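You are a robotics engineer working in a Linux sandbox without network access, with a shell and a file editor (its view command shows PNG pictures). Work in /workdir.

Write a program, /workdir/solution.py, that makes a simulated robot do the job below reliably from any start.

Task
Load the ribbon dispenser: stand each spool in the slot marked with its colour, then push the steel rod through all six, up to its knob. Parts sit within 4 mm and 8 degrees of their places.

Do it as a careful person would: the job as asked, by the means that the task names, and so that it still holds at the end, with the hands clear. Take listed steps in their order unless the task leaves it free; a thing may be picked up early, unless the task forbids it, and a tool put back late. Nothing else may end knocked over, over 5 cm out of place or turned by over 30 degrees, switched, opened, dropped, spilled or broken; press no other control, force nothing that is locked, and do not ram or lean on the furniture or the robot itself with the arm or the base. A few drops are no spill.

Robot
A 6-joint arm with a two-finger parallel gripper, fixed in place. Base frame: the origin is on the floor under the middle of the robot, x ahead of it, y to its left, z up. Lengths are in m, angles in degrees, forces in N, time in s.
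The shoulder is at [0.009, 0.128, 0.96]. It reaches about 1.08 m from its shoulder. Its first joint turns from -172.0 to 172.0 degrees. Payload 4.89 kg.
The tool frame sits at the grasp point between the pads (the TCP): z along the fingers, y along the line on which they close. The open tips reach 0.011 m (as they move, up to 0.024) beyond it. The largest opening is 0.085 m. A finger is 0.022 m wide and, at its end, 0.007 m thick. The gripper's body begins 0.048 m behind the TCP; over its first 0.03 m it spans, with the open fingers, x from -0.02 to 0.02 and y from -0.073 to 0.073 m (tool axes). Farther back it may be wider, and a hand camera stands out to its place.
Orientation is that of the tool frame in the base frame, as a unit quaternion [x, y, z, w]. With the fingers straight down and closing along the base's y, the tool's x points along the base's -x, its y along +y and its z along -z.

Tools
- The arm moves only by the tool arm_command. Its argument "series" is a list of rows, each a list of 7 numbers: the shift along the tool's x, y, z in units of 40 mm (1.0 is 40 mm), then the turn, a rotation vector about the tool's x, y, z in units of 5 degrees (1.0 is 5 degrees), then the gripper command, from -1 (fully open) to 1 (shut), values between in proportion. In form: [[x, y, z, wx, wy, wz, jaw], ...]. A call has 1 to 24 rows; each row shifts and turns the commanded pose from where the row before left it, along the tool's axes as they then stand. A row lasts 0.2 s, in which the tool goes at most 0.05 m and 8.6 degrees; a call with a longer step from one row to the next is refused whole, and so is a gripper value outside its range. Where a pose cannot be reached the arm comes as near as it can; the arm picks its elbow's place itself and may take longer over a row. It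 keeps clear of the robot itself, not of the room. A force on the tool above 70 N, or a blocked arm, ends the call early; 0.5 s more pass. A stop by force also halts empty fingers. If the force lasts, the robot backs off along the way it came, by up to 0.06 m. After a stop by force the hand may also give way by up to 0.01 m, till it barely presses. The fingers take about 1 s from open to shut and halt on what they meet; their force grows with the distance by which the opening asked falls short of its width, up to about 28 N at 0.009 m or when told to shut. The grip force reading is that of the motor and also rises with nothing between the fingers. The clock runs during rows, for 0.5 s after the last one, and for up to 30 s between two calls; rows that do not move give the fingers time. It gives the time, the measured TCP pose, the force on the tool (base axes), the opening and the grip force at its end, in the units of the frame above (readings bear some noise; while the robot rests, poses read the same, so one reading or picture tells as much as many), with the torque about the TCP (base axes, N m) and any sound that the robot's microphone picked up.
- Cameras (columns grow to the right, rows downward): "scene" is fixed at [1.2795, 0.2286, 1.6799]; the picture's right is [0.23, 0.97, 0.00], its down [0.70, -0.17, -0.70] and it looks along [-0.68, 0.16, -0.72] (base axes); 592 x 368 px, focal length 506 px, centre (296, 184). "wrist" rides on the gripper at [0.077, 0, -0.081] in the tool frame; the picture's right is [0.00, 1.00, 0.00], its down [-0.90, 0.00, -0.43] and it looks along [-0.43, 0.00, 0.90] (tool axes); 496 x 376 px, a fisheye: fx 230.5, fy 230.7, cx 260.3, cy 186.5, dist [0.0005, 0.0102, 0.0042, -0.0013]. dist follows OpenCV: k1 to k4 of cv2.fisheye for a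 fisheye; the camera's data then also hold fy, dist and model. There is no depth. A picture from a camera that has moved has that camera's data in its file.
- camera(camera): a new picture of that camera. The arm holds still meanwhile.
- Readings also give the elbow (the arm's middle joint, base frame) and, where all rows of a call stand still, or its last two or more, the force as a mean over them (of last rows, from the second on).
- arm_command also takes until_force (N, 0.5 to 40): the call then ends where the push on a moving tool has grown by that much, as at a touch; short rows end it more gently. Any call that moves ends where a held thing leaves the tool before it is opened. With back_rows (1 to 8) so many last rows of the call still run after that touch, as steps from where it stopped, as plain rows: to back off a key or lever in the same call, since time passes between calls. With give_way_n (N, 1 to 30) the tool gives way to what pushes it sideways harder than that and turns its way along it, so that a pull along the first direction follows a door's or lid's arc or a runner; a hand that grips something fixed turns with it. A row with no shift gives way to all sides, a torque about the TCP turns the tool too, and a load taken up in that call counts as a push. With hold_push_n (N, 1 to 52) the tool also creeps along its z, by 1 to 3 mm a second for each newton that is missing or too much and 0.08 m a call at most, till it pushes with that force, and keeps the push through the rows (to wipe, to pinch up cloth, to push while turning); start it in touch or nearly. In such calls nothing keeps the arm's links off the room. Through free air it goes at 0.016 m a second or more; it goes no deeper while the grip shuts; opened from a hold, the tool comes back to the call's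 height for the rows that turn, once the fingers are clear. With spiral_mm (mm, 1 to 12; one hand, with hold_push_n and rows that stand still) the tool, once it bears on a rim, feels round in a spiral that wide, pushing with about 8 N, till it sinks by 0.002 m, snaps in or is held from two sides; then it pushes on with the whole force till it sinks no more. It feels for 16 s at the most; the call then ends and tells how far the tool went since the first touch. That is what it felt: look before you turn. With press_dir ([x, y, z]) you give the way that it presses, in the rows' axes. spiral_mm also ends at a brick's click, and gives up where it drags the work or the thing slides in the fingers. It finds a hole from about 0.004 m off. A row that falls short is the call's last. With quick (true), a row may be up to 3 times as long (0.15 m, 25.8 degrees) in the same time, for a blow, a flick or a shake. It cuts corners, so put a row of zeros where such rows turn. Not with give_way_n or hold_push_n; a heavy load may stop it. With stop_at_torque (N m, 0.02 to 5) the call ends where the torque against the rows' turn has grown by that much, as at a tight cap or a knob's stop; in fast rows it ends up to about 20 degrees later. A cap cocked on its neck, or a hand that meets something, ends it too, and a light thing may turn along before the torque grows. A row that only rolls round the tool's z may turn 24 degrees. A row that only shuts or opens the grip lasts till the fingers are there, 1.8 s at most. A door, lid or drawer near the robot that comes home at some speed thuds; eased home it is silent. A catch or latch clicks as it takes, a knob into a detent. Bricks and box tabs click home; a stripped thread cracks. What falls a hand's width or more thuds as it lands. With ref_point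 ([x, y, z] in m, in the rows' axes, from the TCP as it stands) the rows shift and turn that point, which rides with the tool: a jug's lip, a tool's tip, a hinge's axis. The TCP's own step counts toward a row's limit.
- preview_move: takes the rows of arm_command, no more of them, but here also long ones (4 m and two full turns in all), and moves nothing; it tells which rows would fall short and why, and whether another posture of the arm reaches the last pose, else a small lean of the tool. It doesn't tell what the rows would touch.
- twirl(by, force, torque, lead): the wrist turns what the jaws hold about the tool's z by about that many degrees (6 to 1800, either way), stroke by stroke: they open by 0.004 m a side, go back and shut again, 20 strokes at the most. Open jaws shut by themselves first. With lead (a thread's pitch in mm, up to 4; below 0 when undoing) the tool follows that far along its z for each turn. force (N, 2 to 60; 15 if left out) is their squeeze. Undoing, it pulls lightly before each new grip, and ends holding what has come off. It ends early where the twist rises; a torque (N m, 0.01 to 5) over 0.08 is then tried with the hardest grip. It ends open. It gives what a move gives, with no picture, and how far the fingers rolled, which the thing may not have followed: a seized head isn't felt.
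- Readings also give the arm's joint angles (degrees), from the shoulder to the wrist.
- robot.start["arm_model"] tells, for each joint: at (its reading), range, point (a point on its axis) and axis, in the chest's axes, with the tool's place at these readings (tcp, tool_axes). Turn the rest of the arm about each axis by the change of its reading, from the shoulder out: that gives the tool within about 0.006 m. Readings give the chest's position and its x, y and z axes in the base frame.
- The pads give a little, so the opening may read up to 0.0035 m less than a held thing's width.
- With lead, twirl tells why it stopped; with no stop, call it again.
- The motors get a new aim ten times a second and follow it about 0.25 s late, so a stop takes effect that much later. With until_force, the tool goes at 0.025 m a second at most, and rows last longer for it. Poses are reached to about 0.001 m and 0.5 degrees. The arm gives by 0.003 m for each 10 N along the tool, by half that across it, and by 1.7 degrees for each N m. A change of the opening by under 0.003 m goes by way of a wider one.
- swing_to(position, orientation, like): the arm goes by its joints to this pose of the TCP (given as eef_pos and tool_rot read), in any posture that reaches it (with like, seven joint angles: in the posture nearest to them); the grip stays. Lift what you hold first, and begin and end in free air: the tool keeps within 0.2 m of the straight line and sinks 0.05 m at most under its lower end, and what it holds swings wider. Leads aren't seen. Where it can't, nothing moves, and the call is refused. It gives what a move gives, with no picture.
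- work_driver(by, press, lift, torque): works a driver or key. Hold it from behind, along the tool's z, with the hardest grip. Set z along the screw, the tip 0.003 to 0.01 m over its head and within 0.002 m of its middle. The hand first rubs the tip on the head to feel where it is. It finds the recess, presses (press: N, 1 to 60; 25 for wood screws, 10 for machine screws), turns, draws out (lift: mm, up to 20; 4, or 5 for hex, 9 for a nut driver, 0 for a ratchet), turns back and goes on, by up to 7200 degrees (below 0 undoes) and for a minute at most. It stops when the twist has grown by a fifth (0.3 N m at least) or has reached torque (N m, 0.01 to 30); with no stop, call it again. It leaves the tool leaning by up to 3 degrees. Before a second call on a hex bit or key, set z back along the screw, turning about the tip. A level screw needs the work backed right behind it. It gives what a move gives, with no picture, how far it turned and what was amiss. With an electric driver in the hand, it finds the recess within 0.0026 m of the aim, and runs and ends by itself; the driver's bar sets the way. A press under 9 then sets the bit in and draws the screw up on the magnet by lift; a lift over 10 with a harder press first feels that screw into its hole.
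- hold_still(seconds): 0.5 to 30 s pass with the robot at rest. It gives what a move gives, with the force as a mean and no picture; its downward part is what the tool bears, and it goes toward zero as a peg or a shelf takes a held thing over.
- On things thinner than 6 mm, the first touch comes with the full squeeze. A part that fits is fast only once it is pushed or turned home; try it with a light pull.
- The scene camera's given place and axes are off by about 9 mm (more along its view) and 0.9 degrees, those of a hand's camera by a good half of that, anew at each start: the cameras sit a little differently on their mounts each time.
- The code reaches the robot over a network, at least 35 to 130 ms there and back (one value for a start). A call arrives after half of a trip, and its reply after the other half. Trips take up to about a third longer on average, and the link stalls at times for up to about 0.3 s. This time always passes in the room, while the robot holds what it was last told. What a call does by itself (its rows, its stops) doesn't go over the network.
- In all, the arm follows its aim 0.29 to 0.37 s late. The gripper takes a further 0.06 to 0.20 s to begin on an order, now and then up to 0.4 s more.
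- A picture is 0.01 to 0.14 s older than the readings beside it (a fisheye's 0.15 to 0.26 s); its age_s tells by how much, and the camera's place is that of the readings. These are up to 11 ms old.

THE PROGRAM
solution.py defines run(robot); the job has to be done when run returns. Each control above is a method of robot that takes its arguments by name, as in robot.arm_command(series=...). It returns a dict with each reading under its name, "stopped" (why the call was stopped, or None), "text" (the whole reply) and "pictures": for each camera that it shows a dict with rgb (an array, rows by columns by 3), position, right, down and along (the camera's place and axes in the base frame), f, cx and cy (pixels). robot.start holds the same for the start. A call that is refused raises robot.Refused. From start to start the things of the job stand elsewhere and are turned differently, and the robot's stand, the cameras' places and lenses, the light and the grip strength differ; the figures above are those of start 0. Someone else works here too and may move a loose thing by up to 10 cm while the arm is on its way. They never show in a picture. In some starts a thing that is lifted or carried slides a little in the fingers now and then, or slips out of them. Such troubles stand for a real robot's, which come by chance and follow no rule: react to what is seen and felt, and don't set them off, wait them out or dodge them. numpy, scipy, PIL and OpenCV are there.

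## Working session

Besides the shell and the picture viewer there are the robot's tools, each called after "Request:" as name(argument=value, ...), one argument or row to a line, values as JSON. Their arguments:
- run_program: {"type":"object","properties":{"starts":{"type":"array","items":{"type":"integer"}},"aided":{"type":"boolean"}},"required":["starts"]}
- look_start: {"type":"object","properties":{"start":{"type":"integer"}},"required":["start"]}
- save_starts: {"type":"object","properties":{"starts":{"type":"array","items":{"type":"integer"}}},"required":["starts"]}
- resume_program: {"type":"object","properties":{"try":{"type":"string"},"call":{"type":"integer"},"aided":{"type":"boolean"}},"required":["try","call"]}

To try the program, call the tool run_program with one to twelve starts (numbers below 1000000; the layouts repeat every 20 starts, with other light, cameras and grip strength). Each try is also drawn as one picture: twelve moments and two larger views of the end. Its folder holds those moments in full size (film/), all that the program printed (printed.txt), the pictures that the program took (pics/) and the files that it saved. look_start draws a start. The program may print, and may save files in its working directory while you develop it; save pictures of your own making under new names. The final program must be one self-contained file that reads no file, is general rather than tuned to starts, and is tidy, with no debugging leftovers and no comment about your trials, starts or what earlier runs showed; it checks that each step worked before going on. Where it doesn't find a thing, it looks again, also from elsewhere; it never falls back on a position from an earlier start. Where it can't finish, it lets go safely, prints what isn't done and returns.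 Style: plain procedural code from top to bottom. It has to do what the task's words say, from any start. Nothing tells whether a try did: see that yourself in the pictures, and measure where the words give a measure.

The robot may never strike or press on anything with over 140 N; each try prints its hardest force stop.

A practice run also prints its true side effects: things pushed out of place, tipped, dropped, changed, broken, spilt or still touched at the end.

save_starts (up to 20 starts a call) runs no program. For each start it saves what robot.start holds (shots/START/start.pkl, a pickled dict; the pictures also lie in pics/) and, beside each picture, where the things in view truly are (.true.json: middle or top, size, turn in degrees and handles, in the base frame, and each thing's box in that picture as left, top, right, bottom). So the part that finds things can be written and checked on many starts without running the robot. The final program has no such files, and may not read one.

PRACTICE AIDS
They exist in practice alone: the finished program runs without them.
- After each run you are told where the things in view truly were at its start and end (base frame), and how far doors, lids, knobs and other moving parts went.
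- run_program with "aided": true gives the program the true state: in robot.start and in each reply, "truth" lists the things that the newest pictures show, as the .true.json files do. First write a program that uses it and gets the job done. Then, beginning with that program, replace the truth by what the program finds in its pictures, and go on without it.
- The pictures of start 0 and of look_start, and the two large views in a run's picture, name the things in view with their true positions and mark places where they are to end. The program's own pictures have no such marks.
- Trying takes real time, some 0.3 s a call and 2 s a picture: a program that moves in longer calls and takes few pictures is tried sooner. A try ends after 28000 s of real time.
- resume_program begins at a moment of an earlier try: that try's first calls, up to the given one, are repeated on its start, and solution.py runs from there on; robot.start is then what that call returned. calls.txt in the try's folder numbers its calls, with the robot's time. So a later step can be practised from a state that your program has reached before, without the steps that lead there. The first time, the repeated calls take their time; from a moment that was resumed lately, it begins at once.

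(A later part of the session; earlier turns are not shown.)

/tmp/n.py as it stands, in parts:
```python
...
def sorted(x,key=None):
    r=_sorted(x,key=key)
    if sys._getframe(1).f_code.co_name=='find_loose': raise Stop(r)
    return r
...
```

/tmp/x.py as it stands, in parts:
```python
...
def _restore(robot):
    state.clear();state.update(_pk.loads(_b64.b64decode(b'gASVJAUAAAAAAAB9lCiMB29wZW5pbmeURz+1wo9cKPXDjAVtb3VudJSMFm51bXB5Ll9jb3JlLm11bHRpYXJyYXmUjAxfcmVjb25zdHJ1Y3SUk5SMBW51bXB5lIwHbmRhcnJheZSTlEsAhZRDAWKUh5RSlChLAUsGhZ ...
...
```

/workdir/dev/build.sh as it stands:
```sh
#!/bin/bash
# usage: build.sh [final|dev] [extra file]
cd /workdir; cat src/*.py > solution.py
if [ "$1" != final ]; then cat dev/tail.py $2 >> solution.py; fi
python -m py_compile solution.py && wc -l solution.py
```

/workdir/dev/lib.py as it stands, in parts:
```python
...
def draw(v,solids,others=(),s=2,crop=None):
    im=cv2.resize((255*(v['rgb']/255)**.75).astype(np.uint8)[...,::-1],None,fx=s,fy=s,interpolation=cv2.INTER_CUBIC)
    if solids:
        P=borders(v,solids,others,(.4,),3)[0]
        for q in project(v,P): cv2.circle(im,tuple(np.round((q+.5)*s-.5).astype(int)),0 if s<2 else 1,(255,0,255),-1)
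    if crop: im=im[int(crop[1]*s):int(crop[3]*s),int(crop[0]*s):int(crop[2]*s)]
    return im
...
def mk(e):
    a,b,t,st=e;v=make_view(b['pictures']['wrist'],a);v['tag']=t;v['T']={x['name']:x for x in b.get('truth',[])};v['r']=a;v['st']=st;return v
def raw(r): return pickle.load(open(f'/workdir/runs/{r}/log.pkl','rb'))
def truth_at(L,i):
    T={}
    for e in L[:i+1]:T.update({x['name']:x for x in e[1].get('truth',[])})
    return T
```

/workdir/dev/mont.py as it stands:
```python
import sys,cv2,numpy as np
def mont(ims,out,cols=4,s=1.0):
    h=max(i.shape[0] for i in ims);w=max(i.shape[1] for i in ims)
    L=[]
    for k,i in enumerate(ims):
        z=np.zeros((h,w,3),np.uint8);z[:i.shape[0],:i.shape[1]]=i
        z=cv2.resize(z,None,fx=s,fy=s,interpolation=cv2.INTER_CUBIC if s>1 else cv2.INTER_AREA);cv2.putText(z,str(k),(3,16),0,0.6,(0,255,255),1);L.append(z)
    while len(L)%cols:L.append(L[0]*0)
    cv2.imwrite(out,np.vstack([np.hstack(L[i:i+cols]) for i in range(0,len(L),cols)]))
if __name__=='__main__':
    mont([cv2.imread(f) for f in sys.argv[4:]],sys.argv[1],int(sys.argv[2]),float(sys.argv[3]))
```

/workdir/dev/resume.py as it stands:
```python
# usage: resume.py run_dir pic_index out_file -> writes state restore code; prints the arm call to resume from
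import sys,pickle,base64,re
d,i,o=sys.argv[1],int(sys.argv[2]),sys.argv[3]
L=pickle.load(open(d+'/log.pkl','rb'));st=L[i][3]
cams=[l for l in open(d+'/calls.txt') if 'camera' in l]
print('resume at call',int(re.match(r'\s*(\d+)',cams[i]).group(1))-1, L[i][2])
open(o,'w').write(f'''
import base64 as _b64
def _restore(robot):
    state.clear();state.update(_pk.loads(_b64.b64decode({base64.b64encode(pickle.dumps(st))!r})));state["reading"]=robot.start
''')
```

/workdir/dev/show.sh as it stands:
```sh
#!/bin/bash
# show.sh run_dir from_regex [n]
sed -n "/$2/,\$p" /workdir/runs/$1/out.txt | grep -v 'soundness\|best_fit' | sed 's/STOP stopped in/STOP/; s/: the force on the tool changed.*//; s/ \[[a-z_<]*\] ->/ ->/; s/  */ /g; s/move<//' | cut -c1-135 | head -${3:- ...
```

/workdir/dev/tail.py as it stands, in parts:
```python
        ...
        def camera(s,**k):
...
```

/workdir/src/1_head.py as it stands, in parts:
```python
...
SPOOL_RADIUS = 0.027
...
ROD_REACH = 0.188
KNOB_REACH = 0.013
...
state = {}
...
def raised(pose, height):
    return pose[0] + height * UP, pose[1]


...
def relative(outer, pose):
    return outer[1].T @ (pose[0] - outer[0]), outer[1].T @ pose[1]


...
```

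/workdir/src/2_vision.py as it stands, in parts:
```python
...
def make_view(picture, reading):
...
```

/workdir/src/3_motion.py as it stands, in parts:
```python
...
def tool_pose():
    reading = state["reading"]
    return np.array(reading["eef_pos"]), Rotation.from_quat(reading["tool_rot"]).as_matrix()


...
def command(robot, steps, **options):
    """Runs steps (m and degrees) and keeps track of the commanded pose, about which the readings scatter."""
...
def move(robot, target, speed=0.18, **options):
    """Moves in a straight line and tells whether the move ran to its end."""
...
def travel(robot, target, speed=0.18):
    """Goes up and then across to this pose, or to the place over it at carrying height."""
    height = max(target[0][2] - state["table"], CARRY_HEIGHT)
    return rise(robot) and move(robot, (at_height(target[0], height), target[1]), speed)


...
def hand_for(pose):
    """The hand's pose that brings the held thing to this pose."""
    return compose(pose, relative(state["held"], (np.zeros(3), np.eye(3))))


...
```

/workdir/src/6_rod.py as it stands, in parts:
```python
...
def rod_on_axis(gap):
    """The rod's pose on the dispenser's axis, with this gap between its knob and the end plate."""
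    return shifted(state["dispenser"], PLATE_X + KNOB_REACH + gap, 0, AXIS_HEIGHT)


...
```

Request:
run_program(
  starts=[211,231,268,306,213,225,283,229,281,295],
  aided=true,
)

```text
start 211: the program ran to its end; ended at 321 s after 123 calls; force stops 0; side effects: none; picture: runs/028_start211/film.png
truly, at the start (base frame, m): ribbon dispenser middle [0.319, 0.72, 0.733], turned 7.0 degrees; red spool middle [0.589, 0.604, 0.736], turned -115.0 degrees; gold spool middle [0.636, 0.582, 0.736], turned -115.0 degrees; green spool middle [0.518, 0.636, 0.736], turned -115.0 degrees; pink spool middle [0.612, 0.593, 0.736], turned -115.0 degrees; blue spool middle [0.541, 0.625, 0.736], turned -115.0 degrees; white spool middle [0.565, 0.615, 0.736], turned -115.0 degrees; steel rod middle [0.334, 0.617, 0.725], turned -73.0 degrees; rod rest middle [0.333, 0.616, 0.716], turned 17.0 degrees; tally counter clear key middle [0.31, 0.842, 0.755], slid to -0.0 (shut 0.0, open 0.005)
truly, at the end (base frame, m): ribbon dispenser middle [0.317, 0.72, 0.733], turned 7.0 degrees; red spool middle [0.252, 0.711, 0.746], turned -83.0 degrees; gold spool middle [0.277, 0.715, 0.746], turned -83.0 degrees; green spool middle [0.303, 0.719, 0.746], turned -83.0 degrees; pink spool middle [0.329, 0.721, 0.746], turned -83.0 degrees; blue spool middle [0.356, 0.724, 0.746], turned -83.0 degrees; white spool middle [0.382, 0.728, 0.746], turned -83.0 degrees; steel rod middle [0.33, 0.721, 0.745], turned -78.0 degrees; tally counter count key middle [0.344, 0.842, 0.755], slid to -0.0 (shut 0.0, open 0.005); tally counter clear key middle [0.31, 0.842, 0.755], slid to -0.0 (shut 0.0, open 0.005); tally counter middle [0.33, 0.83, 0.728], turned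 180.0 degrees; rod rest middle [0.333, 0.616, 0.716], turned 17.0 degrees; kitchen scale tare button middle [0.59, 0.794, 0.724], slid to -0.0 (shut 0.0, open 0.002); kitchen scale middle [0.535, 0.88, 0.714], turned 0.0 degrees; spool holder middle [0.577, 0.608, 0.714], turned -25.0 degrees; small dish middle [0.33, 0.96, 0.718], turned 180.0 degrees
truly, parts that move: tally counter clear key slides from 0 (shut) to 5 (open) mm: -0 at the start, -0 to -0 on the way, -0 at the end; kitchen scale tare button slides from 0 (shut) to 2 (open) mm: -0 at the start, -0 to -0 on the way, -0 at the end; tally counter count key slides from 0 (shut) to 5 (open) mm: -0 at the start, -0 to -0 on the way, -0 at the end
Done: six spools stand in their slots and the rod is in up to its knob.

start 231: the program ran to its end; ended at 668 s after 202 calls; force stops 0; side effects: none; picture: runs/028_start231/film.png
truly, at the start (base frame, m): ribbon dispenser middle [0.319, 0.72, 0.733], turned 7.0 degrees; red spool middle [0.589, 0.603, 0.736], turned -115.0 degrees; gold spool middle [0.636, 0.582, 0.736], turned -115.0 degrees; green spool middle [0.518, 0.636, 0.736], turned -115.0 degrees; pink spool middle [0.613, 0.593, 0.736], turned -115.0 degrees; blue spool middle [0.542, 0.625, 0.736], turned -115.0 degrees; white spool middle [0.565, 0.614, 0.736], turned -115.0 degrees; steel rod middle [0.334, 0.617, 0.725], turned -73.0 degrees; spool holder middle [0.577, 0.608, 0.714], turned -25.0 degrees; rod rest middle [0.334, 0.616, 0.716], turned 17.0 degrees
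truly, at the end (base frame, m): ribbon dispenser middle [0.41, 0.697, 0.733], turned 8.0 degrees; red spool middle [0.345, 0.689, 0.746], turned -82.0 degrees; gold spool middle [0.371, 0.692, 0.746], turned -82.0 degrees; green spool middle [0.397, 0.696, 0.746], turned -82.0 degrees; pink spool middle [0.423, 0.699, 0.746], turned -82.0 degrees; blue spool middle [0.45, 0.703, 0.746], turned -82.0 degrees; white spool middle [0.475, 0.705, 0.746], turned -82.0 degrees; steel rod middle [0.53, 0.699, 0.753], turned -142.0 degrees; spool holder middle [0.577, 0.609, 0.714], turned -24.0 degrees; kitchen scale tare button middle [0.59, 0.794, 0.724], slid to -0.0 (shut 0.0, open 0.002); rod rest middle [0.332, 0.617, 0.716], turned 19.0 degrees; kitchen scale middle [0.535, 0.88, 0.714], turned 0.0 degrees; tally counter count key middle [0.344, 0.842, 0.755], slid to -0.0 (shut 0.0, open 0.005); tally counter middle [0.33, 0.83, 0.728], turned 180.0 degrees; tally counter clear key middle [0.31, 0.842, 0.755], slid to -0.0 (shut 0.0, open 0.005); ribbon bow middle [0.727, 0.885, 0.713], turned 175.0 degrees
truly, parts that move: kitchen scale tare button slides from 0 (shut) to 2 (open) mm: -0 at the start, -0 to -0 on the way, -0 at the end; tally counter clear key slides from 0 (shut) to 5 (open) mm: -0 at the start, -0 to -0 on the way, -0 at the end; tally counter count key slides from 0 (shut) to 5 (open) mm: -0 at the start, -0 to -0 on the way, -0 at the end
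Not done (the rod was not found). Not in place: rod.

start 268: the program ran to its end; ended at 654 s after 160 calls; force stops 0; side effects: none; picture: runs/028_start268/film.png
truly, at the start (base frame, m): ribbon dispenser middle [0.294, 0.516, 0.733], turned 11.0 degrees; red spool middle [0.536, 0.505, 0.736], turned -96.0 degrees; gold spool middle [0.587, 0.5, 0.736], turned -96.0 degrees; green spool middle [0.458, 0.514, 0.736], turned -96.0 degrees; pink spool middle [0.562, 0.503, 0.736], turned -96.0 degrees; blue spool middle [0.484, 0.511, 0.736], turned -96.0 degrees; white spool middle [0.51, 0.508, 0.736], turned -96.0 degrees; steel rod middle [0.276, 0.414, 0.725], turned -94.0 degrees; spool holder middle [0.523, 0.506, 0.714], turned -6.0 degrees; rod rest middle [0.275, 0.414, 0.716], turned -4.0 degrees; kitchen scale tare button middle [0.54, 0.644, 0.724], slid to -0.0 (shut 0.0, open 0.002)
truly, at the end (base frame, m): ribbon dispenser middle [0.294, 0.516, 0.733], turned 11.0 degrees; red spool middle [0.536, 0.505, 0.736], turned -96.0 degrees; gold spool middle [0.587, 0.5, 0.736], turned -96.0 degrees; green spool middle [0.458, 0.514, 0.736], turned -96.0 degrees; pink spool middle [0.562, 0.503, 0.736], turned -96.0 degrees; blue spool middle [0.484, 0.511, 0.736], turned -96.0 degrees; white spool middle [0.358, 0.529, 0.746], turned -79.0 degrees; steel rod middle [0.276, 0.414, 0.725], turned -94.0 degrees; tally counter count key middle [0.294, 0.692, 0.755], slid to -0.0 (shut 0.0, open 0.005); tally counter clear key middle [0.26, 0.692, 0.755], slid to -0.0 (shut 0.0, open 0.005); tally counter middle [0.28, 0.68, 0.728], turned 180.0 degrees; small dish middle [0.28, 0.81, 0.718], turned 180.0 degrees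; kitchen scale middle [0.485, 0.73, 0.714], turned 0.0 degrees; marker cap middle [0.27, 0.91, 0.714], turned 150.0 degrees; toy axle middle [0.384, 0.9, 0.71], turned 180.0 degrees; kitchen scale tare button middle [0.54, 0.644, 0.724], slid to -0.0 (shut 0.0, open 0.002)
truly, parts that move: kitchen scale tare button slides from 0 (shut) to 2 (open) mm: -0 at the start, -0 to -0 on the way, -0 at the end; tally counter count key slides from 0 (shut) to 5 (open) mm: -0 at the start, -0 to -0 on the way, -0 at the end; tally counter clear key slides from 0 (shut) to 5 (open) mm: -0 at the start, -0 to -0 on the way, -0 at the end
Not done (the white spool was not found). Not in place: red spool, gold spool, green spool, pink spool, blue spool, white spool, rod.

start 306: the program ran to its end; ended at 310 s after 121 calls; force stops 0; side effects: none; picture: runs/028_start306/film.png
truly, at the start (base frame, m): ribbon dispenser middle [0.44, 0.617, 0.733], turned -11.0 degrees; red spool middle [0.682, 0.577, 0.736], turned -73.0 degrees; gold spool middle [0.732, 0.592, 0.736], turned -73.0 degrees; green spool middle [0.607, 0.554, 0.736], turned -73.0 degrees; pink spool middle [0.707, 0.584, 0.736], turned -73.0 degrees; blue spool middle [0.632, 0.562, 0.736], turned -73.0 degrees; white spool middle [0.657, 0.569, 0.736], turned -73.0 degrees; steel rod middle [0.422, 0.521, 0.725], turned -97.0 degrees
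truly, at the end (base frame, m): ribbon dispenser middle [0.438, 0.617, 0.733], turned -11.0 degrees; red spool middle [0.375, 0.631, 0.746], turned -102.0 degrees; gold spool middle [0.4, 0.626, 0.746], turned -101.0 degrees; green spool middle [0.426, 0.619, 0.746], turned 79.0 degrees; pink spool middle [0.451, 0.615, 0.746], turned -101.0 degrees; blue spool middle [0.477, 0.61, 0.746], turned -101.0 degrees; white spool middle [0.503, 0.605, 0.746], turned -101.0 degrees; steel rod middle [0.451, 0.615, 0.745], turned -99.0 degrees; spool holder middle [0.669, 0.573, 0.714], turned 17.0 degrees; rod rest middle [0.42, 0.52, 0.716], turned -7.0 degrees; tally counter count key middle [0.444, 0.792, 0.755], slid to -0.0 (shut 0.0, open 0.005); tally counter middle [0.43, 0.78, 0.728], turned 180.0 degrees; kitchen scale tare button middle [0.69, 0.744, 0.724], slid to -0.0 (shut 0.0, open 0.002); kitchen scale middle [0.635, 0.83, 0.714], turned 0.0 degrees; small dish middle [0.43, 0.91, 0.718], turned 180.0 degrees; tied ribbon middle [0.828, 0.85, 0.713], its own corners [[0.82, 0.831, 0.716], [0.833, 0.843, 0.712], [0.872, 0.915, 0.709], [0.82, 0.831, 0.713]], 100% lying open
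truly, parts that move: tally counter count key slides from 0 (shut) to 5 (open) mm: -0 at the start, -0 to -0 on the way, -0 at the end; tally counter clear key slides from 0 (shut) to 5 (open) mm: -0 at the start, -0 to -0 on the way, -0 at the end; kitchen scale tare button slides from 0 (shut) to 2 (open) mm: -0 at the start, -0 to -0 on the way, -0 at the end
Done: six spools stand in their slots and the rod is in up to its knob.

start 213: the program ran to its end; ended at 367 s after 132 calls; force stops 0; side effects: none; picture: runs/028_start213/film.png
truly, at the start (base frame, m): ribbon dispenser middle [0.402, 0.482, 0.733], turned 28.0 degrees; red spool middle [0.69, 0.449, 0.736], turned -91.0 degrees; gold spool middle [0.742, 0.448, 0.736], turned -91.0 degrees; green spool middle [0.612, 0.45, 0.736], turned -91.0 degrees; pink spool middle [0.716, 0.448, 0.736], turned -91.0 degrees; blue spool middle [0.638, 0.449, 0.736], turned -91.0 degrees; white spool middle [0.664, 0.449, 0.736], turned -91.0 degrees; steel rod middle [0.384, 0.358, 0.725], turned -98.0 degrees; tally counter clear key middle [0.36, 0.642, 0.755], slid to -0.0 (shut 0.0, open 0.005); tally counter count key middle [0.394, 0.642, 0.755], slid to -0.0 (shut 0.0, open 0.005); rod rest middle [0.383, 0.358, 0.716], turned -8.0 degrees; tally counter middle [0.38, 0.63, 0.728], turned 180.0 degrees; kitchen scale tare button middle [0.64, 0.594, 0.724], slid to -0.0 (shut 0.0, open 0.002); small dish middle [0.38, 0.76, 0.718], turned 180.0 degrees; kitchen scale middle [0.585, 0.68, 0.714], turned 0.0 degrees; spool holder middle [0.677, 0.448, 0.714], turned -1.0 degrees
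truly, at the end (base frame, m): ribbon dispenser middle [0.402, 0.482, 0.733], turned 28.0 degrees; red spool middle [0.345, 0.451, 0.746], turned -62.0 degrees; gold spool middle [0.369, 0.464, 0.746], turned -62.0 degrees; green spool middle [0.391, 0.477, 0.746], turned -62.0 degrees; pink spool middle [0.414, 0.489, 0.746], turned -62.0 degrees; blue spool middle [0.436, 0.5, 0.746], turned -62.0 degrees; white spool middle [0.46, 0.514, 0.746], turned -62.0 degrees; steel rod middle [0.414, 0.488, 0.745], turned -59.0 degrees; tally counter count key middle [0.394, 0.642, 0.755], slid to -0.0 (shut 0.0, open 0.005); tally counter clear key middle [0.36, 0.642, 0.755], slid to -0.0 (shut 0.0, open 0.005); tally counter middle [0.38, 0.63, 0.728], turned 180.0 degrees; kitchen scale tare button middle [0.64, 0.594, 0.724], slid to -0.0 (shut 0.0, open 0.002); kitchen scale middle [0.585, 0.68, 0.714], turned 0.0 degrees; rod rest middle [0.383, 0.358, 0.716], turned -9.0 degrees; spool holder middle [0.677, 0.45, 0.714], turned -1.0 degrees; small dish middle [0.38, 0.76, 0.718], turned 180.0 degrees
truly, parts that move: tally counter clear key slides from 0 (shut) to 5 (open) mm: -0 at the start, -0 to -0 on the way, -0 at the end; tally counter count key slides from 0 (shut) to 5 (open) mm: -0 at the start, -0 to -0 on the way, -0 at the end; kitchen scale tare button slides from 0 (shut) to 2 (open) mm: -0 at the start, -0 to -0 on the way, -0 at the end
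Done: six spools stand in their slots and the rod is in up to its knob.

start 225: the program ran to its end; ended at 308 s after 122 calls; force stops 0; side effects: none; picture: runs/028_start225/film.png
truly, at the start (base frame, m): ribbon dispenser middle [0.305, 0.661, 0.733], turned 177.0 degrees; red spool middle [0.471, 0.531, 0.736], turned -95.0 degrees; gold spool middle [0.523, 0.527, 0.736], turned -95.0 degrees; green spool middle [0.394, 0.537, 0.736], turned -95.0 degrees; pink spool middle [0.497, 0.529, 0.736], turned -95.0 degrees; blue spool middle [0.42, 0.535, 0.736], turned -95.0 degrees; white spool middle [0.446, 0.533, 0.736], turned -95.0 degrees; steel rod middle [0.254, 0.58, 0.725], turned -95.0 degrees; spool holder middle [0.458, 0.531, 0.714], turned -5.0 degrees; rod rest middle [0.253, 0.579, 0.716], turned -5.0 degrees; kitchen scale tare button middle [0.49, 0.744, 0.724], slid to -0.0 (shut 0.0, open 0.002)
truly, at the end (base frame, m): ribbon dispenser middle [0.306, 0.661, 0.733], turned 177.0 degrees; red spool middle [0.371, 0.657, 0.746], turned -93.0 degrees; gold spool middle [0.344, 0.659, 0.746], turned -93.0 degrees; green spool middle [0.319, 0.66, 0.746], turned -94.0 degrees; pink spool middle [0.293, 0.662, 0.746], turned -93.0 degrees; blue spool middle [0.267, 0.663, 0.746], turned -93.0 degrees; white spool middle [0.242, 0.664, 0.746], turned -93.0 degrees; steel rod middle [0.292, 0.661, 0.744], turned 90.0 degrees; tally counter clear key middle [0.21, 0.792, 0.755], slid to -0.0 (shut 0.0, open 0.005); tally counter count key middle [0.244, 0.792, 0.755], slid to -0.0 (shut 0.0, open 0.005); tally counter middle [0.23, 0.78, 0.728], turned 180.0 degrees; rod rest middle [0.253, 0.579, 0.716],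 turned -5.0 degrees; small dish middle [0.23, 0.91, 0.718], turned 180.0 degrees; kitchen scale middle [0.435, 0.83, 0.714], turned 0.0 degrees; kitchen scale tare button middle [0.49, 0.744, 0.724], slid to -0.0 (shut 0.0, open 0.002); spool holder middle [0.458, 0.531, 0.714], turned -5.0 degrees
truly, parts that move: kitchen scale tare button slides from 0 (shut) to 2 (open) mm: -0 at the start, -0 to -0 on the way, -0 at the end; tally counter count key slides from 0 (shut) to 5 (open) mm: -0 at the start, -0 to -0 on the way, -0 at the end; tally counter clear key slides from 0 (shut) to 5 (open) mm: -0 at the start, -0 to -0 on the way, -0 at the end
Done: six spools stand in their slots and the rod is in up to its knob.

start 283: the program ran to its end; ended at 322 s after 131 calls; force stops 0; side effects: none; picture: runs/028_start283/film.png
truly, at the start (base frame, m): ribbon dispenser middle [0.546, 0.608, 0.733], turned 7.0 degrees; red spool middle [0.687, 0.499, 0.736], turned -90.0 degrees; gold spool middle [0.739, 0.499, 0.736], turned -90.0 degrees; green spool middle [0.609, 0.498, 0.736], turned -90.0 degrees; pink spool middle [0.713, 0.499, 0.736], turned -90.0 degrees; blue spool middle [0.635, 0.499, 0.736], turned -90.0 degrees; white spool middle [0.661, 0.499, 0.736], turned -90.0 degrees; steel rod middle [0.442, 0.495, 0.725], turned -83.0 degrees
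truly, at the end (base frame, m): ribbon dispenser middle [0.546, 0.608, 0.733], turned 7.0 degrees; red spool middle [0.481, 0.601, 0.746], turned -83.0 degrees; gold spool middle [0.507, 0.604, 0.746], turned -83.0 degrees; green spool middle [0.532, 0.607, 0.746], turned -83.0 degrees; pink spool middle [0.558, 0.611, 0.746], turned -83.0 degrees; blue spool middle [0.584, 0.614, 0.746], turned -83.0 degrees; white spool middle [0.61, 0.617, 0.746], turned -83.0 degrees; steel rod middle [0.559, 0.61, 0.745], turned -81.0 degrees; kitchen scale tare button middle [0.69, 0.694, 0.724], slid to -0.0 (shut 0.0, open 0.002); spool holder middle [0.674, 0.501, 0.714], turned 1.0 degrees; kitchen scale middle [0.635, 0.78, 0.714], turned 0.0 degrees; tally counter count key middle [0.444, 0.742, 0.755], slid to -0.0 (shut 0.0, open 0.005); tally counter middle [0.43, 0.73, 0.728], turned 180.0 degrees; tally counter clear key middle [0.41, 0.742, 0.755], slid to -0.0 (shut 0.0, open 0.005); gold elastic cord middle [0.824, 0.752, 0.71]; rod rest middle [0.441, 0.494, 0.716], turned 7.0 degrees
truly, parts that move: tally counter clear key slides from 0 (shut) to 5 (open) mm: -0 at the start, -0 to -0 on the way, -0 at the end; tally counter count key slides from 0 (shut) to 5 (open) mm: -0 at the start, -0 to -0 on the way, -0 at the end; kitchen scale tare button slides from 0 (shut) to 2 (open) mm: -0 at the start, -0 to -0 on the way, -0 at the end
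Done: six spools stand in their slots and the rod is in up to its knob.

start 229: the program ran to its end; ended at 315 s after 123 calls; force stops 0; side effects: none; picture: runs/028_start229/film.png
truly, at the start (base frame, m): ribbon dispenser middle [0.345, 0.545, 0.733], turned 1.0 degrees; red spool middle [0.642, 0.598, 0.736], turned -94.0 degrees; gold spool middle [0.693, 0.594, 0.736], turned -94.0 degrees; green spool middle [0.564, 0.604, 0.736], turned -94.0 degrees; pink spool middle [0.668, 0.596, 0.736], turned -94.0 degrees; blue spool middle [0.59, 0.602, 0.736], turned -94.0 degrees; white spool middle [0.616, 0.6, 0.736], turned -94.0 degrees; steel rod middle [0.371, 0.449, 0.725], turned -97.0 degrees; rod rest middle [0.37, 0.448, 0.716], turned -7.0 degrees; spool holder middle [0.629, 0.599, 0.714], turned -4.0 degrees; kitchen scale tare button middle [0.59, 0.694, 0.724], slid to -0.0 (shut 0.0, open 0.002)
truly, at the end (base frame, m): ribbon dispenser middle [0.345, 0.545, 0.733], turned 1.0 degrees; red spool middle [0.28, 0.544, 0.746], turned -89.0 degrees; gold spool middle [0.305, 0.544, 0.746], turned -89.0 degrees; green spool middle [0.332, 0.545, 0.746], turned -89.0 degrees; pink spool middle [0.357, 0.545, 0.746], turned -89.0 degrees; blue spool middle [0.383, 0.546, 0.746], turned -89.0 degrees; white spool middle [0.41, 0.546, 0.746], turned -89.0 degrees; steel rod middle [0.358, 0.545, 0.745], turned -87.0 degrees; rod rest middle [0.37, 0.448, 0.716], turned -7.0 degrees; tally counter count key middle [0.344, 0.742, 0.755], slid to -0.0 (shut 0.0, open 0.005); tally counter clear key middle [0.31, 0.742, 0.755], slid to -0.0 (shut 0.0, open 0.005); tally counter middle [0.33, 0.73, 0.728], turned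 180.0 degrees; kitchen scale tare button middle [0.59, 0.694, 0.724], slid to -0.0 (shut 0.0, open 0.002); spool holder middle [0.628, 0.599, 0.714], turned -4.0 degrees; kitchen scale middle [0.535, 0.78, 0.714], turned 0.0 degrees; small dish middle [0.33, 0.86, 0.718], turned 180.0 degrees
truly, parts that move: kitchen scale tare button slides from 0 (shut) to 2 (open) mm: -0 at the start, -0 to -0 on the way, -0 at the end; tally counter count key slides from 0 (shut) to 5 (open) mm: -0 at the start, -0 to -0 on the way, -0 at the end; tally counter clear key slides from 0 (shut) to 5 (open) mm: -0 at the start, -0 to -0 on the way, -0 at the end
Done: six spools stand in their slots and the rod is in up to its knob.

start 281: the program ran to its end; ended at 688 s after 196 calls; force stops 0; side effects: rib rod on the floor; picture: runs/028_start281/film.png
truly, at the start (base frame, m): ribbon dispenser middle [0.289, 0.565, 0.733], turned -175.0 degrees; red spool middle [0.512, 0.567, 0.736], turned -77.0 degrees; gold spool middle [0.563, 0.579, 0.736], turned -77.0 degrees; green spool middle [0.436, 0.55, 0.736], turned -77.0 degrees; pink spool middle [0.538, 0.573, 0.736], turned -77.0 degrees; blue spool middle [0.462, 0.556, 0.736], turned -77.0 degrees; white spool middle [0.487, 0.562, 0.736], turned -77.0 degrees; steel rod middle [0.292, 0.458, 0.725], turned -94.0 degrees; rod rest middle [0.291, 0.458, 0.716], turned -4.0 degrees; spool holder middle [0.5, 0.564, 0.714], turned 13.0 degrees
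truly, at the end (base frame, m): ribbon dispenser middle [0.289, 0.565, 0.733], turned -175.0 degrees; red spool middle [0.354, 0.571, 0.746], turned -85.0 degrees; gold spool middle [0.327, 0.569, 0.746], turned -85.0 degrees; green spool middle [0.302, 0.567, 0.746], turned -85.0 degrees; pink spool middle [0.276, 0.565, 0.746], turned -85.0 degrees; blue spool middle [0.25, 0.563, 0.746], turned -85.0 degrees; white spool middle [0.224, 0.56, 0.746], turned -85.0 degrees; spool holder middle [0.5, 0.565, 0.714], turned 12.0 degrees; kitchen scale tare button middle [0.54, 0.694, 0.724], slid to -0.0 (shut 0.0, open 0.002); kitchen scale middle [0.485, 0.78, 0.714], turned 0.0 degrees; tally counter count key middle [0.294, 0.742, 0.755], slid to -0.0 (shut 0.0, open 0.005); rod rest middle [0.291, 0.457, 0.716], turned -4.0 degrees; tally counter middle [0.28, 0.73, 0.728], turned 180.0 degrees; tally counter clear key middle [0.26, 0.742, 0.755], slid to -0.0 (shut 0.0, open 0.005); tied ribbon middle [0.679, 0.8, 0.713], its own corners [[0.671, 0.78, 0.716], [0.684, 0.793, 0.712], [0.723, 0.864, 0.709], [0.671, 0.78, 0.713]], 100% lying open; small dish middle [0.28, 0.86, 0.718], turned 180.0 degrees
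truly, parts that move: tally counter clear key slides from 0 (shut) to 5 (open) mm: -0 at the start, -0 to -0 on the way, -0 at the end; tally counter count key slides from 0 (shut) to 5 (open) mm: -0 at the start, -0 to -0 on the way, -0 at the end; kitchen scale tare button slides from 0 (shut) to 2 (open) mm: -0 at the start, -0 to -0 on the way, -0 at the end
Not done (the rod was not found). Not in place: rod.

start 295: the program ran to its end; ended at 316 s after 121 calls; force stops 0; side effects: none; picture: runs/028_start295/film.png
truly, at the start (base frame, m): ribbon dispenser middle [0.337, 0.536, 0.733], turned 6.0 degrees; red spool middle [0.574, 0.426, 0.736], turned -90.0 degrees; gold spool middle [0.626, 0.425, 0.736], turned -90.0 degrees; green spool middle [0.496, 0.426, 0.736], turned -90.0 degrees; pink spool middle [0.6, 0.425, 0.736], turned -90.0 degrees; blue spool middle [0.522, 0.426, 0.736], turned -90.0 degrees; white spool middle [0.548, 0.426, 0.736], turned -90.0 degrees; steel rod middle [0.324, 0.396, 0.725], turned -87.0 degrees; spool holder middle [0.561, 0.425, 0.714], turned 0.0 degrees; rod rest middle [0.324, 0.395, 0.716], turned 3.0 degrees; kitchen scale tare button middle [0.59, 0.644, 0.724], slid to -0.0 (shut 0.0, open 0.002); tally counter count key middle [0.344, 0.692, 0.755], slid to -0.0 (shut 0.0, open 0.005); tally counter clear key middle [0.31, 0.692, 0.755], slid to -0.0 (shut 0.0, open 0.005); tally counter middle [0.33, 0.68, 0.728], turned 180.0 degrees; kitchen scale middle [0.535, 0.73, 0.714], turned 0.0 degrees
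truly, at the end (base frame, m): ribbon dispenser middle [0.337, 0.536, 0.733], turned 6.0 degrees; red spool middle [0.272, 0.53, 0.746], turned -83.0 degrees; gold spool middle [0.299, 0.532, 0.746], turned -83.0 degrees; green spool middle [0.325, 0.534, 0.746], turned -84.0 degrees; pink spool middle [0.35, 0.538, 0.746], turned -84.0 degrees; blue spool middle [0.376, 0.541, 0.746], turned -84.0 degrees; white spool middle [0.402, 0.544, 0.746], turned -84.0 degrees; steel rod middle [0.35, 0.537, 0.745], turned -82.0 degrees; tally counter count key middle [0.344, 0.692, 0.755], slid to -0.0 (shut 0.0, open 0.005); tally counter clear key middle [0.31, 0.692, 0.755], slid to -0.0 (shut 0.0, open 0.005); tally counter middle [0.33, 0.68, 0.728], turned 180.0 degrees; kitchen scale tare button middle [0.59, 0.644, 0.724], slid to -0.0 (shut 0.0, open 0.002); kitchen scale middle [0.535, 0.73, 0.714], turned 0.0 degrees; spool holder middle [0.561, 0.426, 0.714], turned 0.0 degrees; rod rest middle [0.323, 0.395, 0.716], turned 3.0 degrees; small dish middle [0.33, 0.81, 0.718], turned 180.0 degrees
truly, parts that move: kitchen scale tare button slides from 0 (shut) to 2 (open) mm: -0 at the start, -0 to -0 on the way, -0 at the end; tally counter count key slides from 0 (shut) to 5 (open) mm: -0 at the start, -0 to -0 on the way, -0 at the end; tally counter clear key slides from 0 (shut) to 5 (open) mm: -0 at the start, -0 to -0 on the way, -0 at the end
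Done: six spools stand in their slots and the rod is in up to its knob.
```

```bash
cd /workdir && echo 231; dev/show.sh 028_start231 'find_in_rest()' 75 | grep -v 'PIC\|knob_gap'; echo 281;  dev/show.sh 028_start281 'find_in_rest()' 42| grep -v 'PIC\|knob_gap'
```

```text
231
 find_in_rest() -> (<[419.9 643.4 725.1] 16.9 0.0>, ({}, {})) 0.9s 
 choose_hand() -> (<[419.7 634.2 735.6] -170.9 -9.2>, <[419.9 643.4 725.1] 16.9 0.0>) 0.0s 
t262.9 travel<lower n12 [419.9 634.9 819.9] err[ 0.2 0.7 -0.2] F[0.49, -0.16, 0.33] gap28.8 
t267.7 lower<grip n22 [419.1 635.2 738.6] err[-0.6 1. 3. ] F[-0.4, -0.4, 0.4] gap28.8 STOP row 21
t269.0 set_opening<grip<grasp_rod n1 [419.2 635.1 738.7] err F[0.07, -0.06, 0.01] gap19.8 
 grip() -> True 0.0s <[ 0.2 -0. 15.7] -179.8 12.2>
 grasp_rod() -> True 0.1s 
t272.1 rise<enter_rod n12 [419.5 636. 820. ] err[ 0.4 0.8 -0.1] F[0.24, -0.16, -0.53] gap19.8 
t275.1 travel<look_at n12 [547.7 690.5 820. ] err[ 1. 0.2 -0.1] F[0.21, 0.02, -0.8] gap19.8 
 TRUE steel rod [0.466, 0.678, 0.85] -174.0 124 tool [87.6 -1.4 -7.4]
 TRUE rod rest [0.332, 0.617, 0.716] 19.0 0 tool [188.8 -43.7 158.7]
 follow_stand(dispenser) -> True 0.8s <[410.1 697. 705.1] 7.9 0.0>
 check_rod_in_hand() -> {} 1.0s <[ 0.2 -0. 15.7] -179.8 12.2>
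 choose_hand() -> (<[690.2 733. 761.3] -174.1 -12.0>, <[692.9 736.2 746.1] 7.9 0.0>) 0.0s 
t279.2 travel<lower n12 [691. 732.8 820.1] err[ 0.8 -0.2 0. ] F[0.32, -0.12, -0.83] gap19.8 
t283.1 lower<enter_rod n16 [689.4 733.7 761.6] err[-0.8 0.7 0.3] F[-0.04, -0.23, -0.8] gap19.8 
t284.9 enter_rod<thread_rod n16 [683.3 732.8 760.9] err[14.9 2.8 -0.4] F[0.6, -0.1, -1.8] gap19.8 STOP row 6
t287.0 enter_rod<thread_rod n7 [690.8 732.8 762.5] err[ 0.6 -0.2 1.2] F[0.08, -0.23, -0.93] gap19.8 
t289.6 rise<enter_rod n10 [690.5 731. 820.6] err[ 0. -1.9 0.5] F[0.02, -0.04, -0.88] gap19.8 
t292.3 travel<look_at n10 [546.8 690.1 820.4] err[ 0.2 -0.6 0.3] F[-0.28, -0.08, -0.62] gap19.8 
 follow_stand(dispenser) -> True 0.7s <[410. 697.1 705.1] 7.9 0.0>
 check_rod_in_hand() -> {} 0.8s <[ 0.2 -0. 15.7] -179.8 12.2>
 choose_hand() -> (<[690.6 733.4 761.4] -173.7 -10.2>, <[692.7 736.5 746.1] 7.9 0.0>) 0.0s 
t296.3 travel<lower n12 [691.7 734.9 820.4] err[1.1 1.5 0.3] F[0.06, -0.12, -0.75] gap19.8 
t300.1 lower<enter_rod n16 [689.9 733.3 759.9] err[-0.7 -0.1 -1.5] F[0.03, 0.21, -0.94] gap19.8 
t304.0 enter_rod<thread_rod n16 [668.5 729.9 761.3] err[-0.3 -0.5 -0.1] F[-0.21, 0.19, -0.68] gap19.8 
 enter_rod() -> True 1.9s 
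t305.3 push_rod<thread_rod n3 [668.1 729.1 761. ] err[-0.3 -1.2 -0.4] F[0.0, -0.22, -1.02] gap19.8 
t310.7 push_rod<thread_rod n24 [573.6 716.3 760.5] err[50.4 6.2 -0.9] F[1.2, -0.8, 0.0] gap19.8 
t314.3 push_rod<thread_rod n15 [526. 710.1 763.7] err[ 2.8 -0. 2.3] F[5.92, 0.98, 3.33] gap19.8 STOP row 15
t316.0 set_opening<push_rod<thread_rod n1 [526.1 710. 763.6] err F[0.08, 0.2, 0.0] gap28.8 
t318.0 push_rod<thread_rod n7 [530. 710.4 766.9] err[ 1.1 -0. -0.3] F[0.05, 0.02, -0.16] gap28.8 
 push_rod() -> None 0.1s 
t320.3 rise<thread_rod n8 [529.5 709.8 820.9] err[ 0. -0.6 0.8] F[0.08, -0.02, -0.34] gap28.8 
t324.6 travel<look_at n18 [496. 721.6 834.2] err[ 0. 0.3 -0.1] F[0.23, -0.16, 0.41] gap85.1 
 TRUE steel rod [0.53, 0.699, 0.753] -142.0 113 tool [ 5.5 -30.7 85.3]
 follow_stand(dispenser) -> True 0.9s <[410. 697.1 705.1] 7.9 0.0>
 find_in_dispenser() -> None 1.1s 
t328.4 travel<look_at n10 [476.7 678.3 980.9] err[0.2 0.5 0.8] F[-0.18, 0.03, -0.11] gap85.1 
t352.6 travel<look_at n10 [538.1 637.6 836. ] err[-1.1 -1.3 0. ] F[0.01, -0.11, -0.02] gap85.1 
t357.4 travel<look_at n20 [515.6 655.3 835.9] err[ 0.2 -0.3 -0.1] F[0.14, -0.06, -0.33] gap85.1 
t367.7 travel<look_at n14 [501.4 651.7 979.8] err[-0.9 0.9 -0.3] F[-0.02, 0.01, 0.12] gap85.1 
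t390.3 travel<look_at n12 [560.2 628.6 839.6] err[-0.5 -0.5 0. ] F[0.1, -0.05, 0.46] gap85.1 
t395.1 travel<look_at n20 [536.6 646.4 839.5] err[-0.4 0.6 -0.1] F[0.12, 0.15, 0.32] gap85.1 
t406.5 travel<look_at n20 [288.6 392. 819.4] err[-0.3 1.1 -0.7] F[-0.19, -0.21, 0.14] gap85.1 
t411.2 travel<look_at n20 [264.8 407.9 818.9] err[-0.4 0.4 -1.2] F[0.04, -0.16, -0.07] gap85.1 
t422.5 travel<look_at n20 [606. 601.6 857.6] err[-0.6 0.6 -0.7] F[0.04, 0.23, 0.28] gap85.1 
t427.2 travel<look_at n20 [583.4 618. 856.9] err[ 0.5 0.3 -1.4] F[-0.18, -0.04, 0.07] gap85.1 
t438.6 travel<look_at n20 [362.9 747.8 980.5] err[ 0.1 -0.2 0.4] F[-0.41, 0.01, -0.31] gap85.1 
t461.1 travel<look_at n13 [567.3 742.3 823.9] err[ 0. -0.4 -1. ] F[0.13, 0.0, -0.14] gap85.1 
t465.9 travel<look_at n20 [542.2 747.8 823.4] err[-0.2 -0.9 -1.5] F[0.25, -0.14, -0.07] gap85.1 
t473.8 travel<look_at n20 [556.6 741.7 832.6] err[ 0. -0.6 -0.8] F[-0.12, -0.24, -0.09] gap85.1 
t478.6 travel<look_at n20 [541.3 752.7 832.3] err[-0.3 -0.1 -1.1] F[-0.15, -0.13, 0.0] gap85.1 
t484.4 travel<look_at n20 [654.2 667.1 850.2] err[-0.5 0. 0.6] F[-0.12, 0.06, -0.11] gap85.1 
281
 find_in_rest() -> (<[381.8 451.6 725.3] -4.3 0.0>, ({}, {})) 0.9s 
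 choose_hand() -> (<[381.8 451.6 739.3] 175.7 0.0>, <[381.8 451.6 725.3] -4.3 0.0>) 0.0s 
t251.9 travel<lower n8 [382.5 451.8 820.9] err[0.7 0.2 0.6] F[-0.16, -0.24, 0.23] gap29.1 
t256.9 lower<grip n21 [383.1 451. 738.5] err[ 1.3 -0.6 -0.8] F[0.15, -0.21, 0.02] gap28.7 
t258.4 set_opening<grip<grasp_rod n1 [383.1 451. 738.6] err F[-0.08, -0.03, 0.12] gap19.5 
 grip() -> True 0.0s <[ 1.4 0. 13.3] -180.0 -0.1>
 grasp_rod() -> True 0.0s 
t261.5 rise<enter_rod n12 [383. 451.1 819.4] err[ 1.1 -0.5 -0.9] F[-0.51, -0.01, -0.69] gap19.5 
t267.0 travel<look_at n24 [156.2 541.9 819.2] err[ 26.7 -10.3 -1.1] F[-0.4, 0.3, -0.8] gap19.5 
t269.1 travel<look_at n7 [130.2 553.1 819.6] err[ 0.7 0.9 -0.7] F[0.02, -0.02, -0.68] gap19.5 
 TRUE steel rod [0.221, 0.56, 0.83] 52.0 105 tool [90.7 0.8 13.4]
 follow_stand(dispenser) -> True 0.7s <[289.4 565.1 705.3] -175.4 0.0>
 check_rod_in_hand() -> {} 0.8s <[ 1.4 0. 13.3] -179.9 -14.5>
 choose_hand() -> (<[ 0.2 541.9 758.8] 4.6 14.5>, <[ 4.8 542.3 746.3] -175.4 0.0>) 0.0s 
t272.9 travel<lower n11 [ 0.4 540.8 818.8] err[ 0.2 -1.1 -1.5] F[-0.01, -0.17, -0.75] gap19.5 
t276.8 lower<enter_rod n16 [ 0.5 540.3 759.4] err[ 0.3 -1.6 0.6] F[0.19, 0.06, -0.68] gap19.5 
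t280.7 enter_rod<thread_rod n16 [ 21.4 543.4 758.8] err[-0.8 -0.2 -0. ] F[0.05, 0.14, -0.63] gap19.5 
 enter_rod() -> True 0.9s 
t282.0 push_rod<thread_rod n3 [ 21.4 543.4 758.8] err[-0. -0.2 -0. ] F[0.27, -0.05, -0.55] gap19.5 
t287.5 push_rod<thread_rod n24 [117.5 551.1 760.5] err[-51.2 -4.3 1.7] F[-2.3, 1.2, 1.1] gap19.5 
t291.0 push_rod<thread_rod n15 [167.1 555.6 762.3] err[-1.6 0.2 3.5] F[-6.79, -0.22, 5.26] gap18.9 STOP row 15
t292.3 set_opening<push_rod<thread_rod n1 [166.9 555.6 762.3] err F[-0.38, 0.09, -0.21] gap29.3 heard: thud
t294.4 push_rod<thread_rod n7 [163.8 555.6 764.4] err[-0.4 0.2 -0.1] F[0.03, 0.02, -0.1] gap29.3 
 push_rod() -> None 0.0s 
t296.8 rise<thread_rod n8 [162.9 554.9 820.1] err[-1.1 -0.6 -0.2] F[0.09, -0.08, 0.05] gap29.3 
t301.1 travel<look_at n18 [193.4 577. 834.2] err[-0.3 0.9 -0.3] F[-0.5, 0.05, 0.17] gap84.9 
 TRUE steel rod [-0.092, 0.304, 0.007] 152.0 88 tool [ 26.9 307.3 863.2]
 follow_stand(dispenser) -> True 0.6s <[289.3 565.1 705.3] -175.5 0.0>
 find_in_dispenser() -> None 0.8s 
t304.7 travel<look_at n10 [193.5 561. 980.3] err[ 0.1 -0. 0. ] F[0.1, -0.28, 0.12] gap84.9 
t327.4 travel<look_at n13 [262.7 747.8 820.3] err[ 1.3 0.2 -0. ] F[-0.03, 0.37, -0.36] gap84.9 
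t332.2 travel<look_at n20 [237. 764.4 820.8] err[-0.7 0.2 0.5] F[0.08, 0.15, 0.05] gap84.9 
t345.8 travel<look_at n20 [369.3 525.7 856.4] err[-0.3 1.3 -0. ] F[-0.09, -0.17, 0.08] gap84.9 
t350.7 travel<look_at n20 [346.3 540.8 855.9] err[ 0.4 -0.2 -0.5] F[0.12, 0.02, -0.12] gap84.9 
```

```bash
cd /workdir && cat > /tmp/a.py <<'E'
exec(open('/workdir/dev/lib.py').read())
import os
E=[]
for d in sorted(os.listdir('/workdir/runs')):
    if d<'013' or not os.path.exists(f'/workdir/runs/{d}/log.pkl'):continue
    L=raw(d)
    for i,e in enumerate(L):
        if 'check_rod' in e[2]: E.append((d,i,e,truth_at(L,i)))
pickle.dump(E,open('/tmp/rodpics.pkl','wb'))
ims=[]
for d,i,e,T in E:
    v=mk(e);state.update(v['st']);c=relative(v['tool'],(np.array(T['steel rod']['centre']),np.eye(3)))[0]
    off=relative(state['held'],(c,np.eye(3)))[0]*1000+(89,0,0)
    if np.abs(off).max()>1.9:print(d,i,off)
    if d[:3]=='028' and len(ims)<8:
        ims.append(draw(v,[],s=2,crop=(210,20,310,300)))
print(len(E))
mont(ims,'/tmp/m.png',8,1)
E
OMP_NUM_THREADS=1 python /tmp/a.py
```

```text
013_start3 49 [ 0.11  0.22 -5.39]
013_start3 50 [0.35 0.23 2.03]
013_start3 51 [ 0.48 -0.35 -3.7 ]
013_start3 52 [ 0.11 -0.38  1.92]
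013_start3 58 [ 0.74 -0.32 -5.93]
013_start3 61 [0.22 0.01 2.42]
013_start3 70 [-0.4   0.19 -4.52]
013_start3 76 [-0.06  0.47 -4.62]
013_start3 77 [-0.91 -0.41  1.93]
013_start3 84 [-0.79 -0.61 -2.6 ]
013_start3 94 [ 0.1  -0.33 -7.94]
013_start3 95 [-0.53 -0.05  2.13]
014_start7 29 [ 0.02  0.27 -4.93]
015_start7 12 [ 0.25 -0.64  2.41]
017_start21 38 [-0.55 -0.53 -6.89]
017_start38 35 [-1.22 -0.06 -4.6 ]
018_start23 39 [  35.24  -17.85 -162.51]
018_start29 58 [ 115.86 -138.37  -93.82]
018_start29 67 [-1.02 -0.19 -4.74]
018_start36 36 [  43.25  -89.65 -108.57]
018_start36 40 [-0.9  -0.81  2.52]
019_start33 35 [ 35.27  -9.25 -57.06]
019_start40 43 [-22.14  51.6  -95.39]
019_start44 43 [107.88  65.17 -94.53]
019_start48 45 [ -29.59  -43.88 -129.71]
019_start48 59 [-0.38  0.27 -5.22]
019_start48 60 [-0.63 -0.14  2.06]
028_start213 33 [  0.25  -0.07 -10.22]
028_start231 33 [-1.28 -1.72  4.29]
028_start231 34 [-1.09 -1.24  3.59]
90
```

View /tmp/m.png

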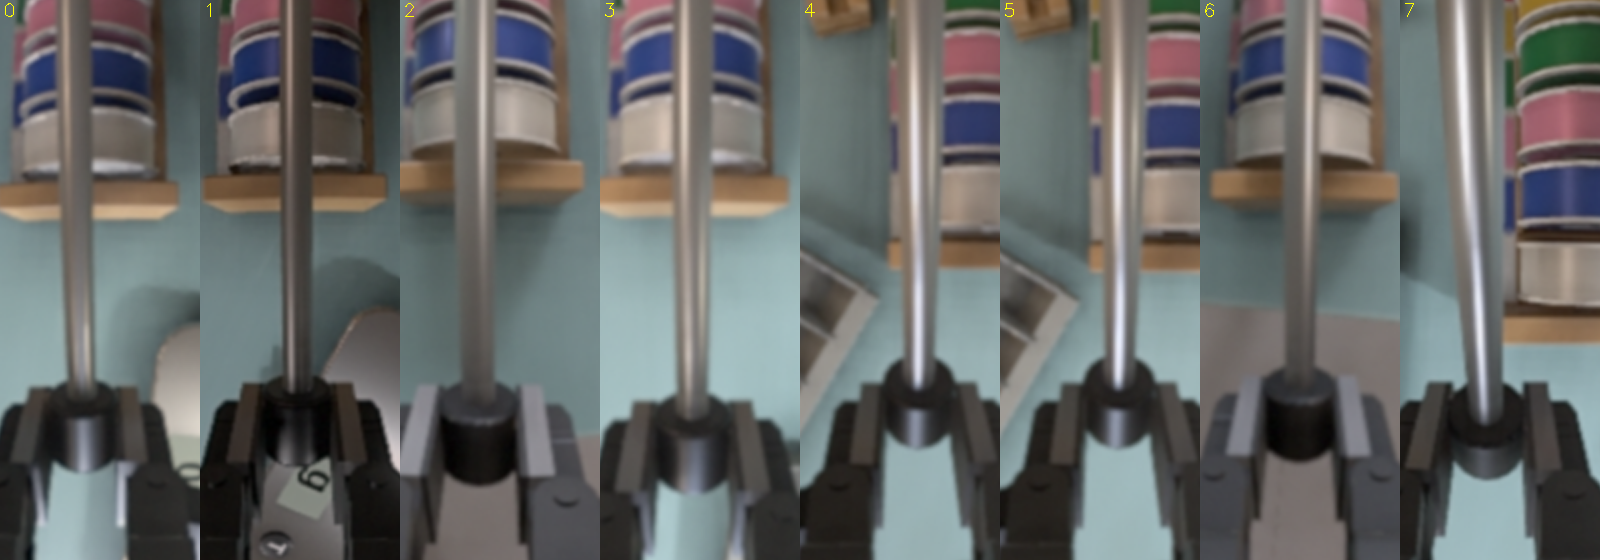

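```bash
cd /workdir && python dev/resume.py runs/028_start213 33 /tmp/x.py && cat >> /tmp/x.py <<'E'
def _true(robot):
    r=robot.camera(camera='wrist');v=make_view(r['pictures']['wrist'],state['reading'])
    c=np.array([t for t in r['truth'] if t['name']=='steel rod'][0]['centre'])
    return relative(state['held'],relative(v['tool'],(c,np.eye(3))))[0]*1000
def _run(robot):
    _restore(robot);np.set_printoptions(precision=2)
    hand=hand_for(raised(rod_on_axis(ROD_REACH-KNOB_REACH-0.0245),SPOOL_RADIUS+.004))
    print('true',_true(robot))
    travel(robot,raised(hand,.04),.12)
    def rep(tag):
        r=state['reading'];print(tag,'dz %.1f'%((tool_pose()[0]-hand[0])[2]*1000),r.get('mean force') or r['ft_force'],np.array(r['torque'])@hand[1],(r['stopped'] or '')[:150],r['t'])
    rep('free');print(state['reading']['text'])
    for f,sp in ((.5,.006),(.5,.012),(.8,.008),(.5,.02)):
        move(robot,raised(hand,-.005),sp,until_force=f);rep(f'{f} {sp}')
        command(robot,np.zeros((3,6)));rep('  still')
        move(robot,raised(hand,.04),.03);print('  true',_true(robot))
    move(robot,raised(hand,.022),.03)
    for k in range(7):
        move(robot,raised(state['aim'],-.002),.01);rep('step')
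    move(robot,raised(hand,.04),.03);print('  true',_true(robot))
E
dev/build.sh dev /tmp/x.py
```

```text
resume at call 118 look<look_at<check_rod_in_hand
1309 solution.py
```

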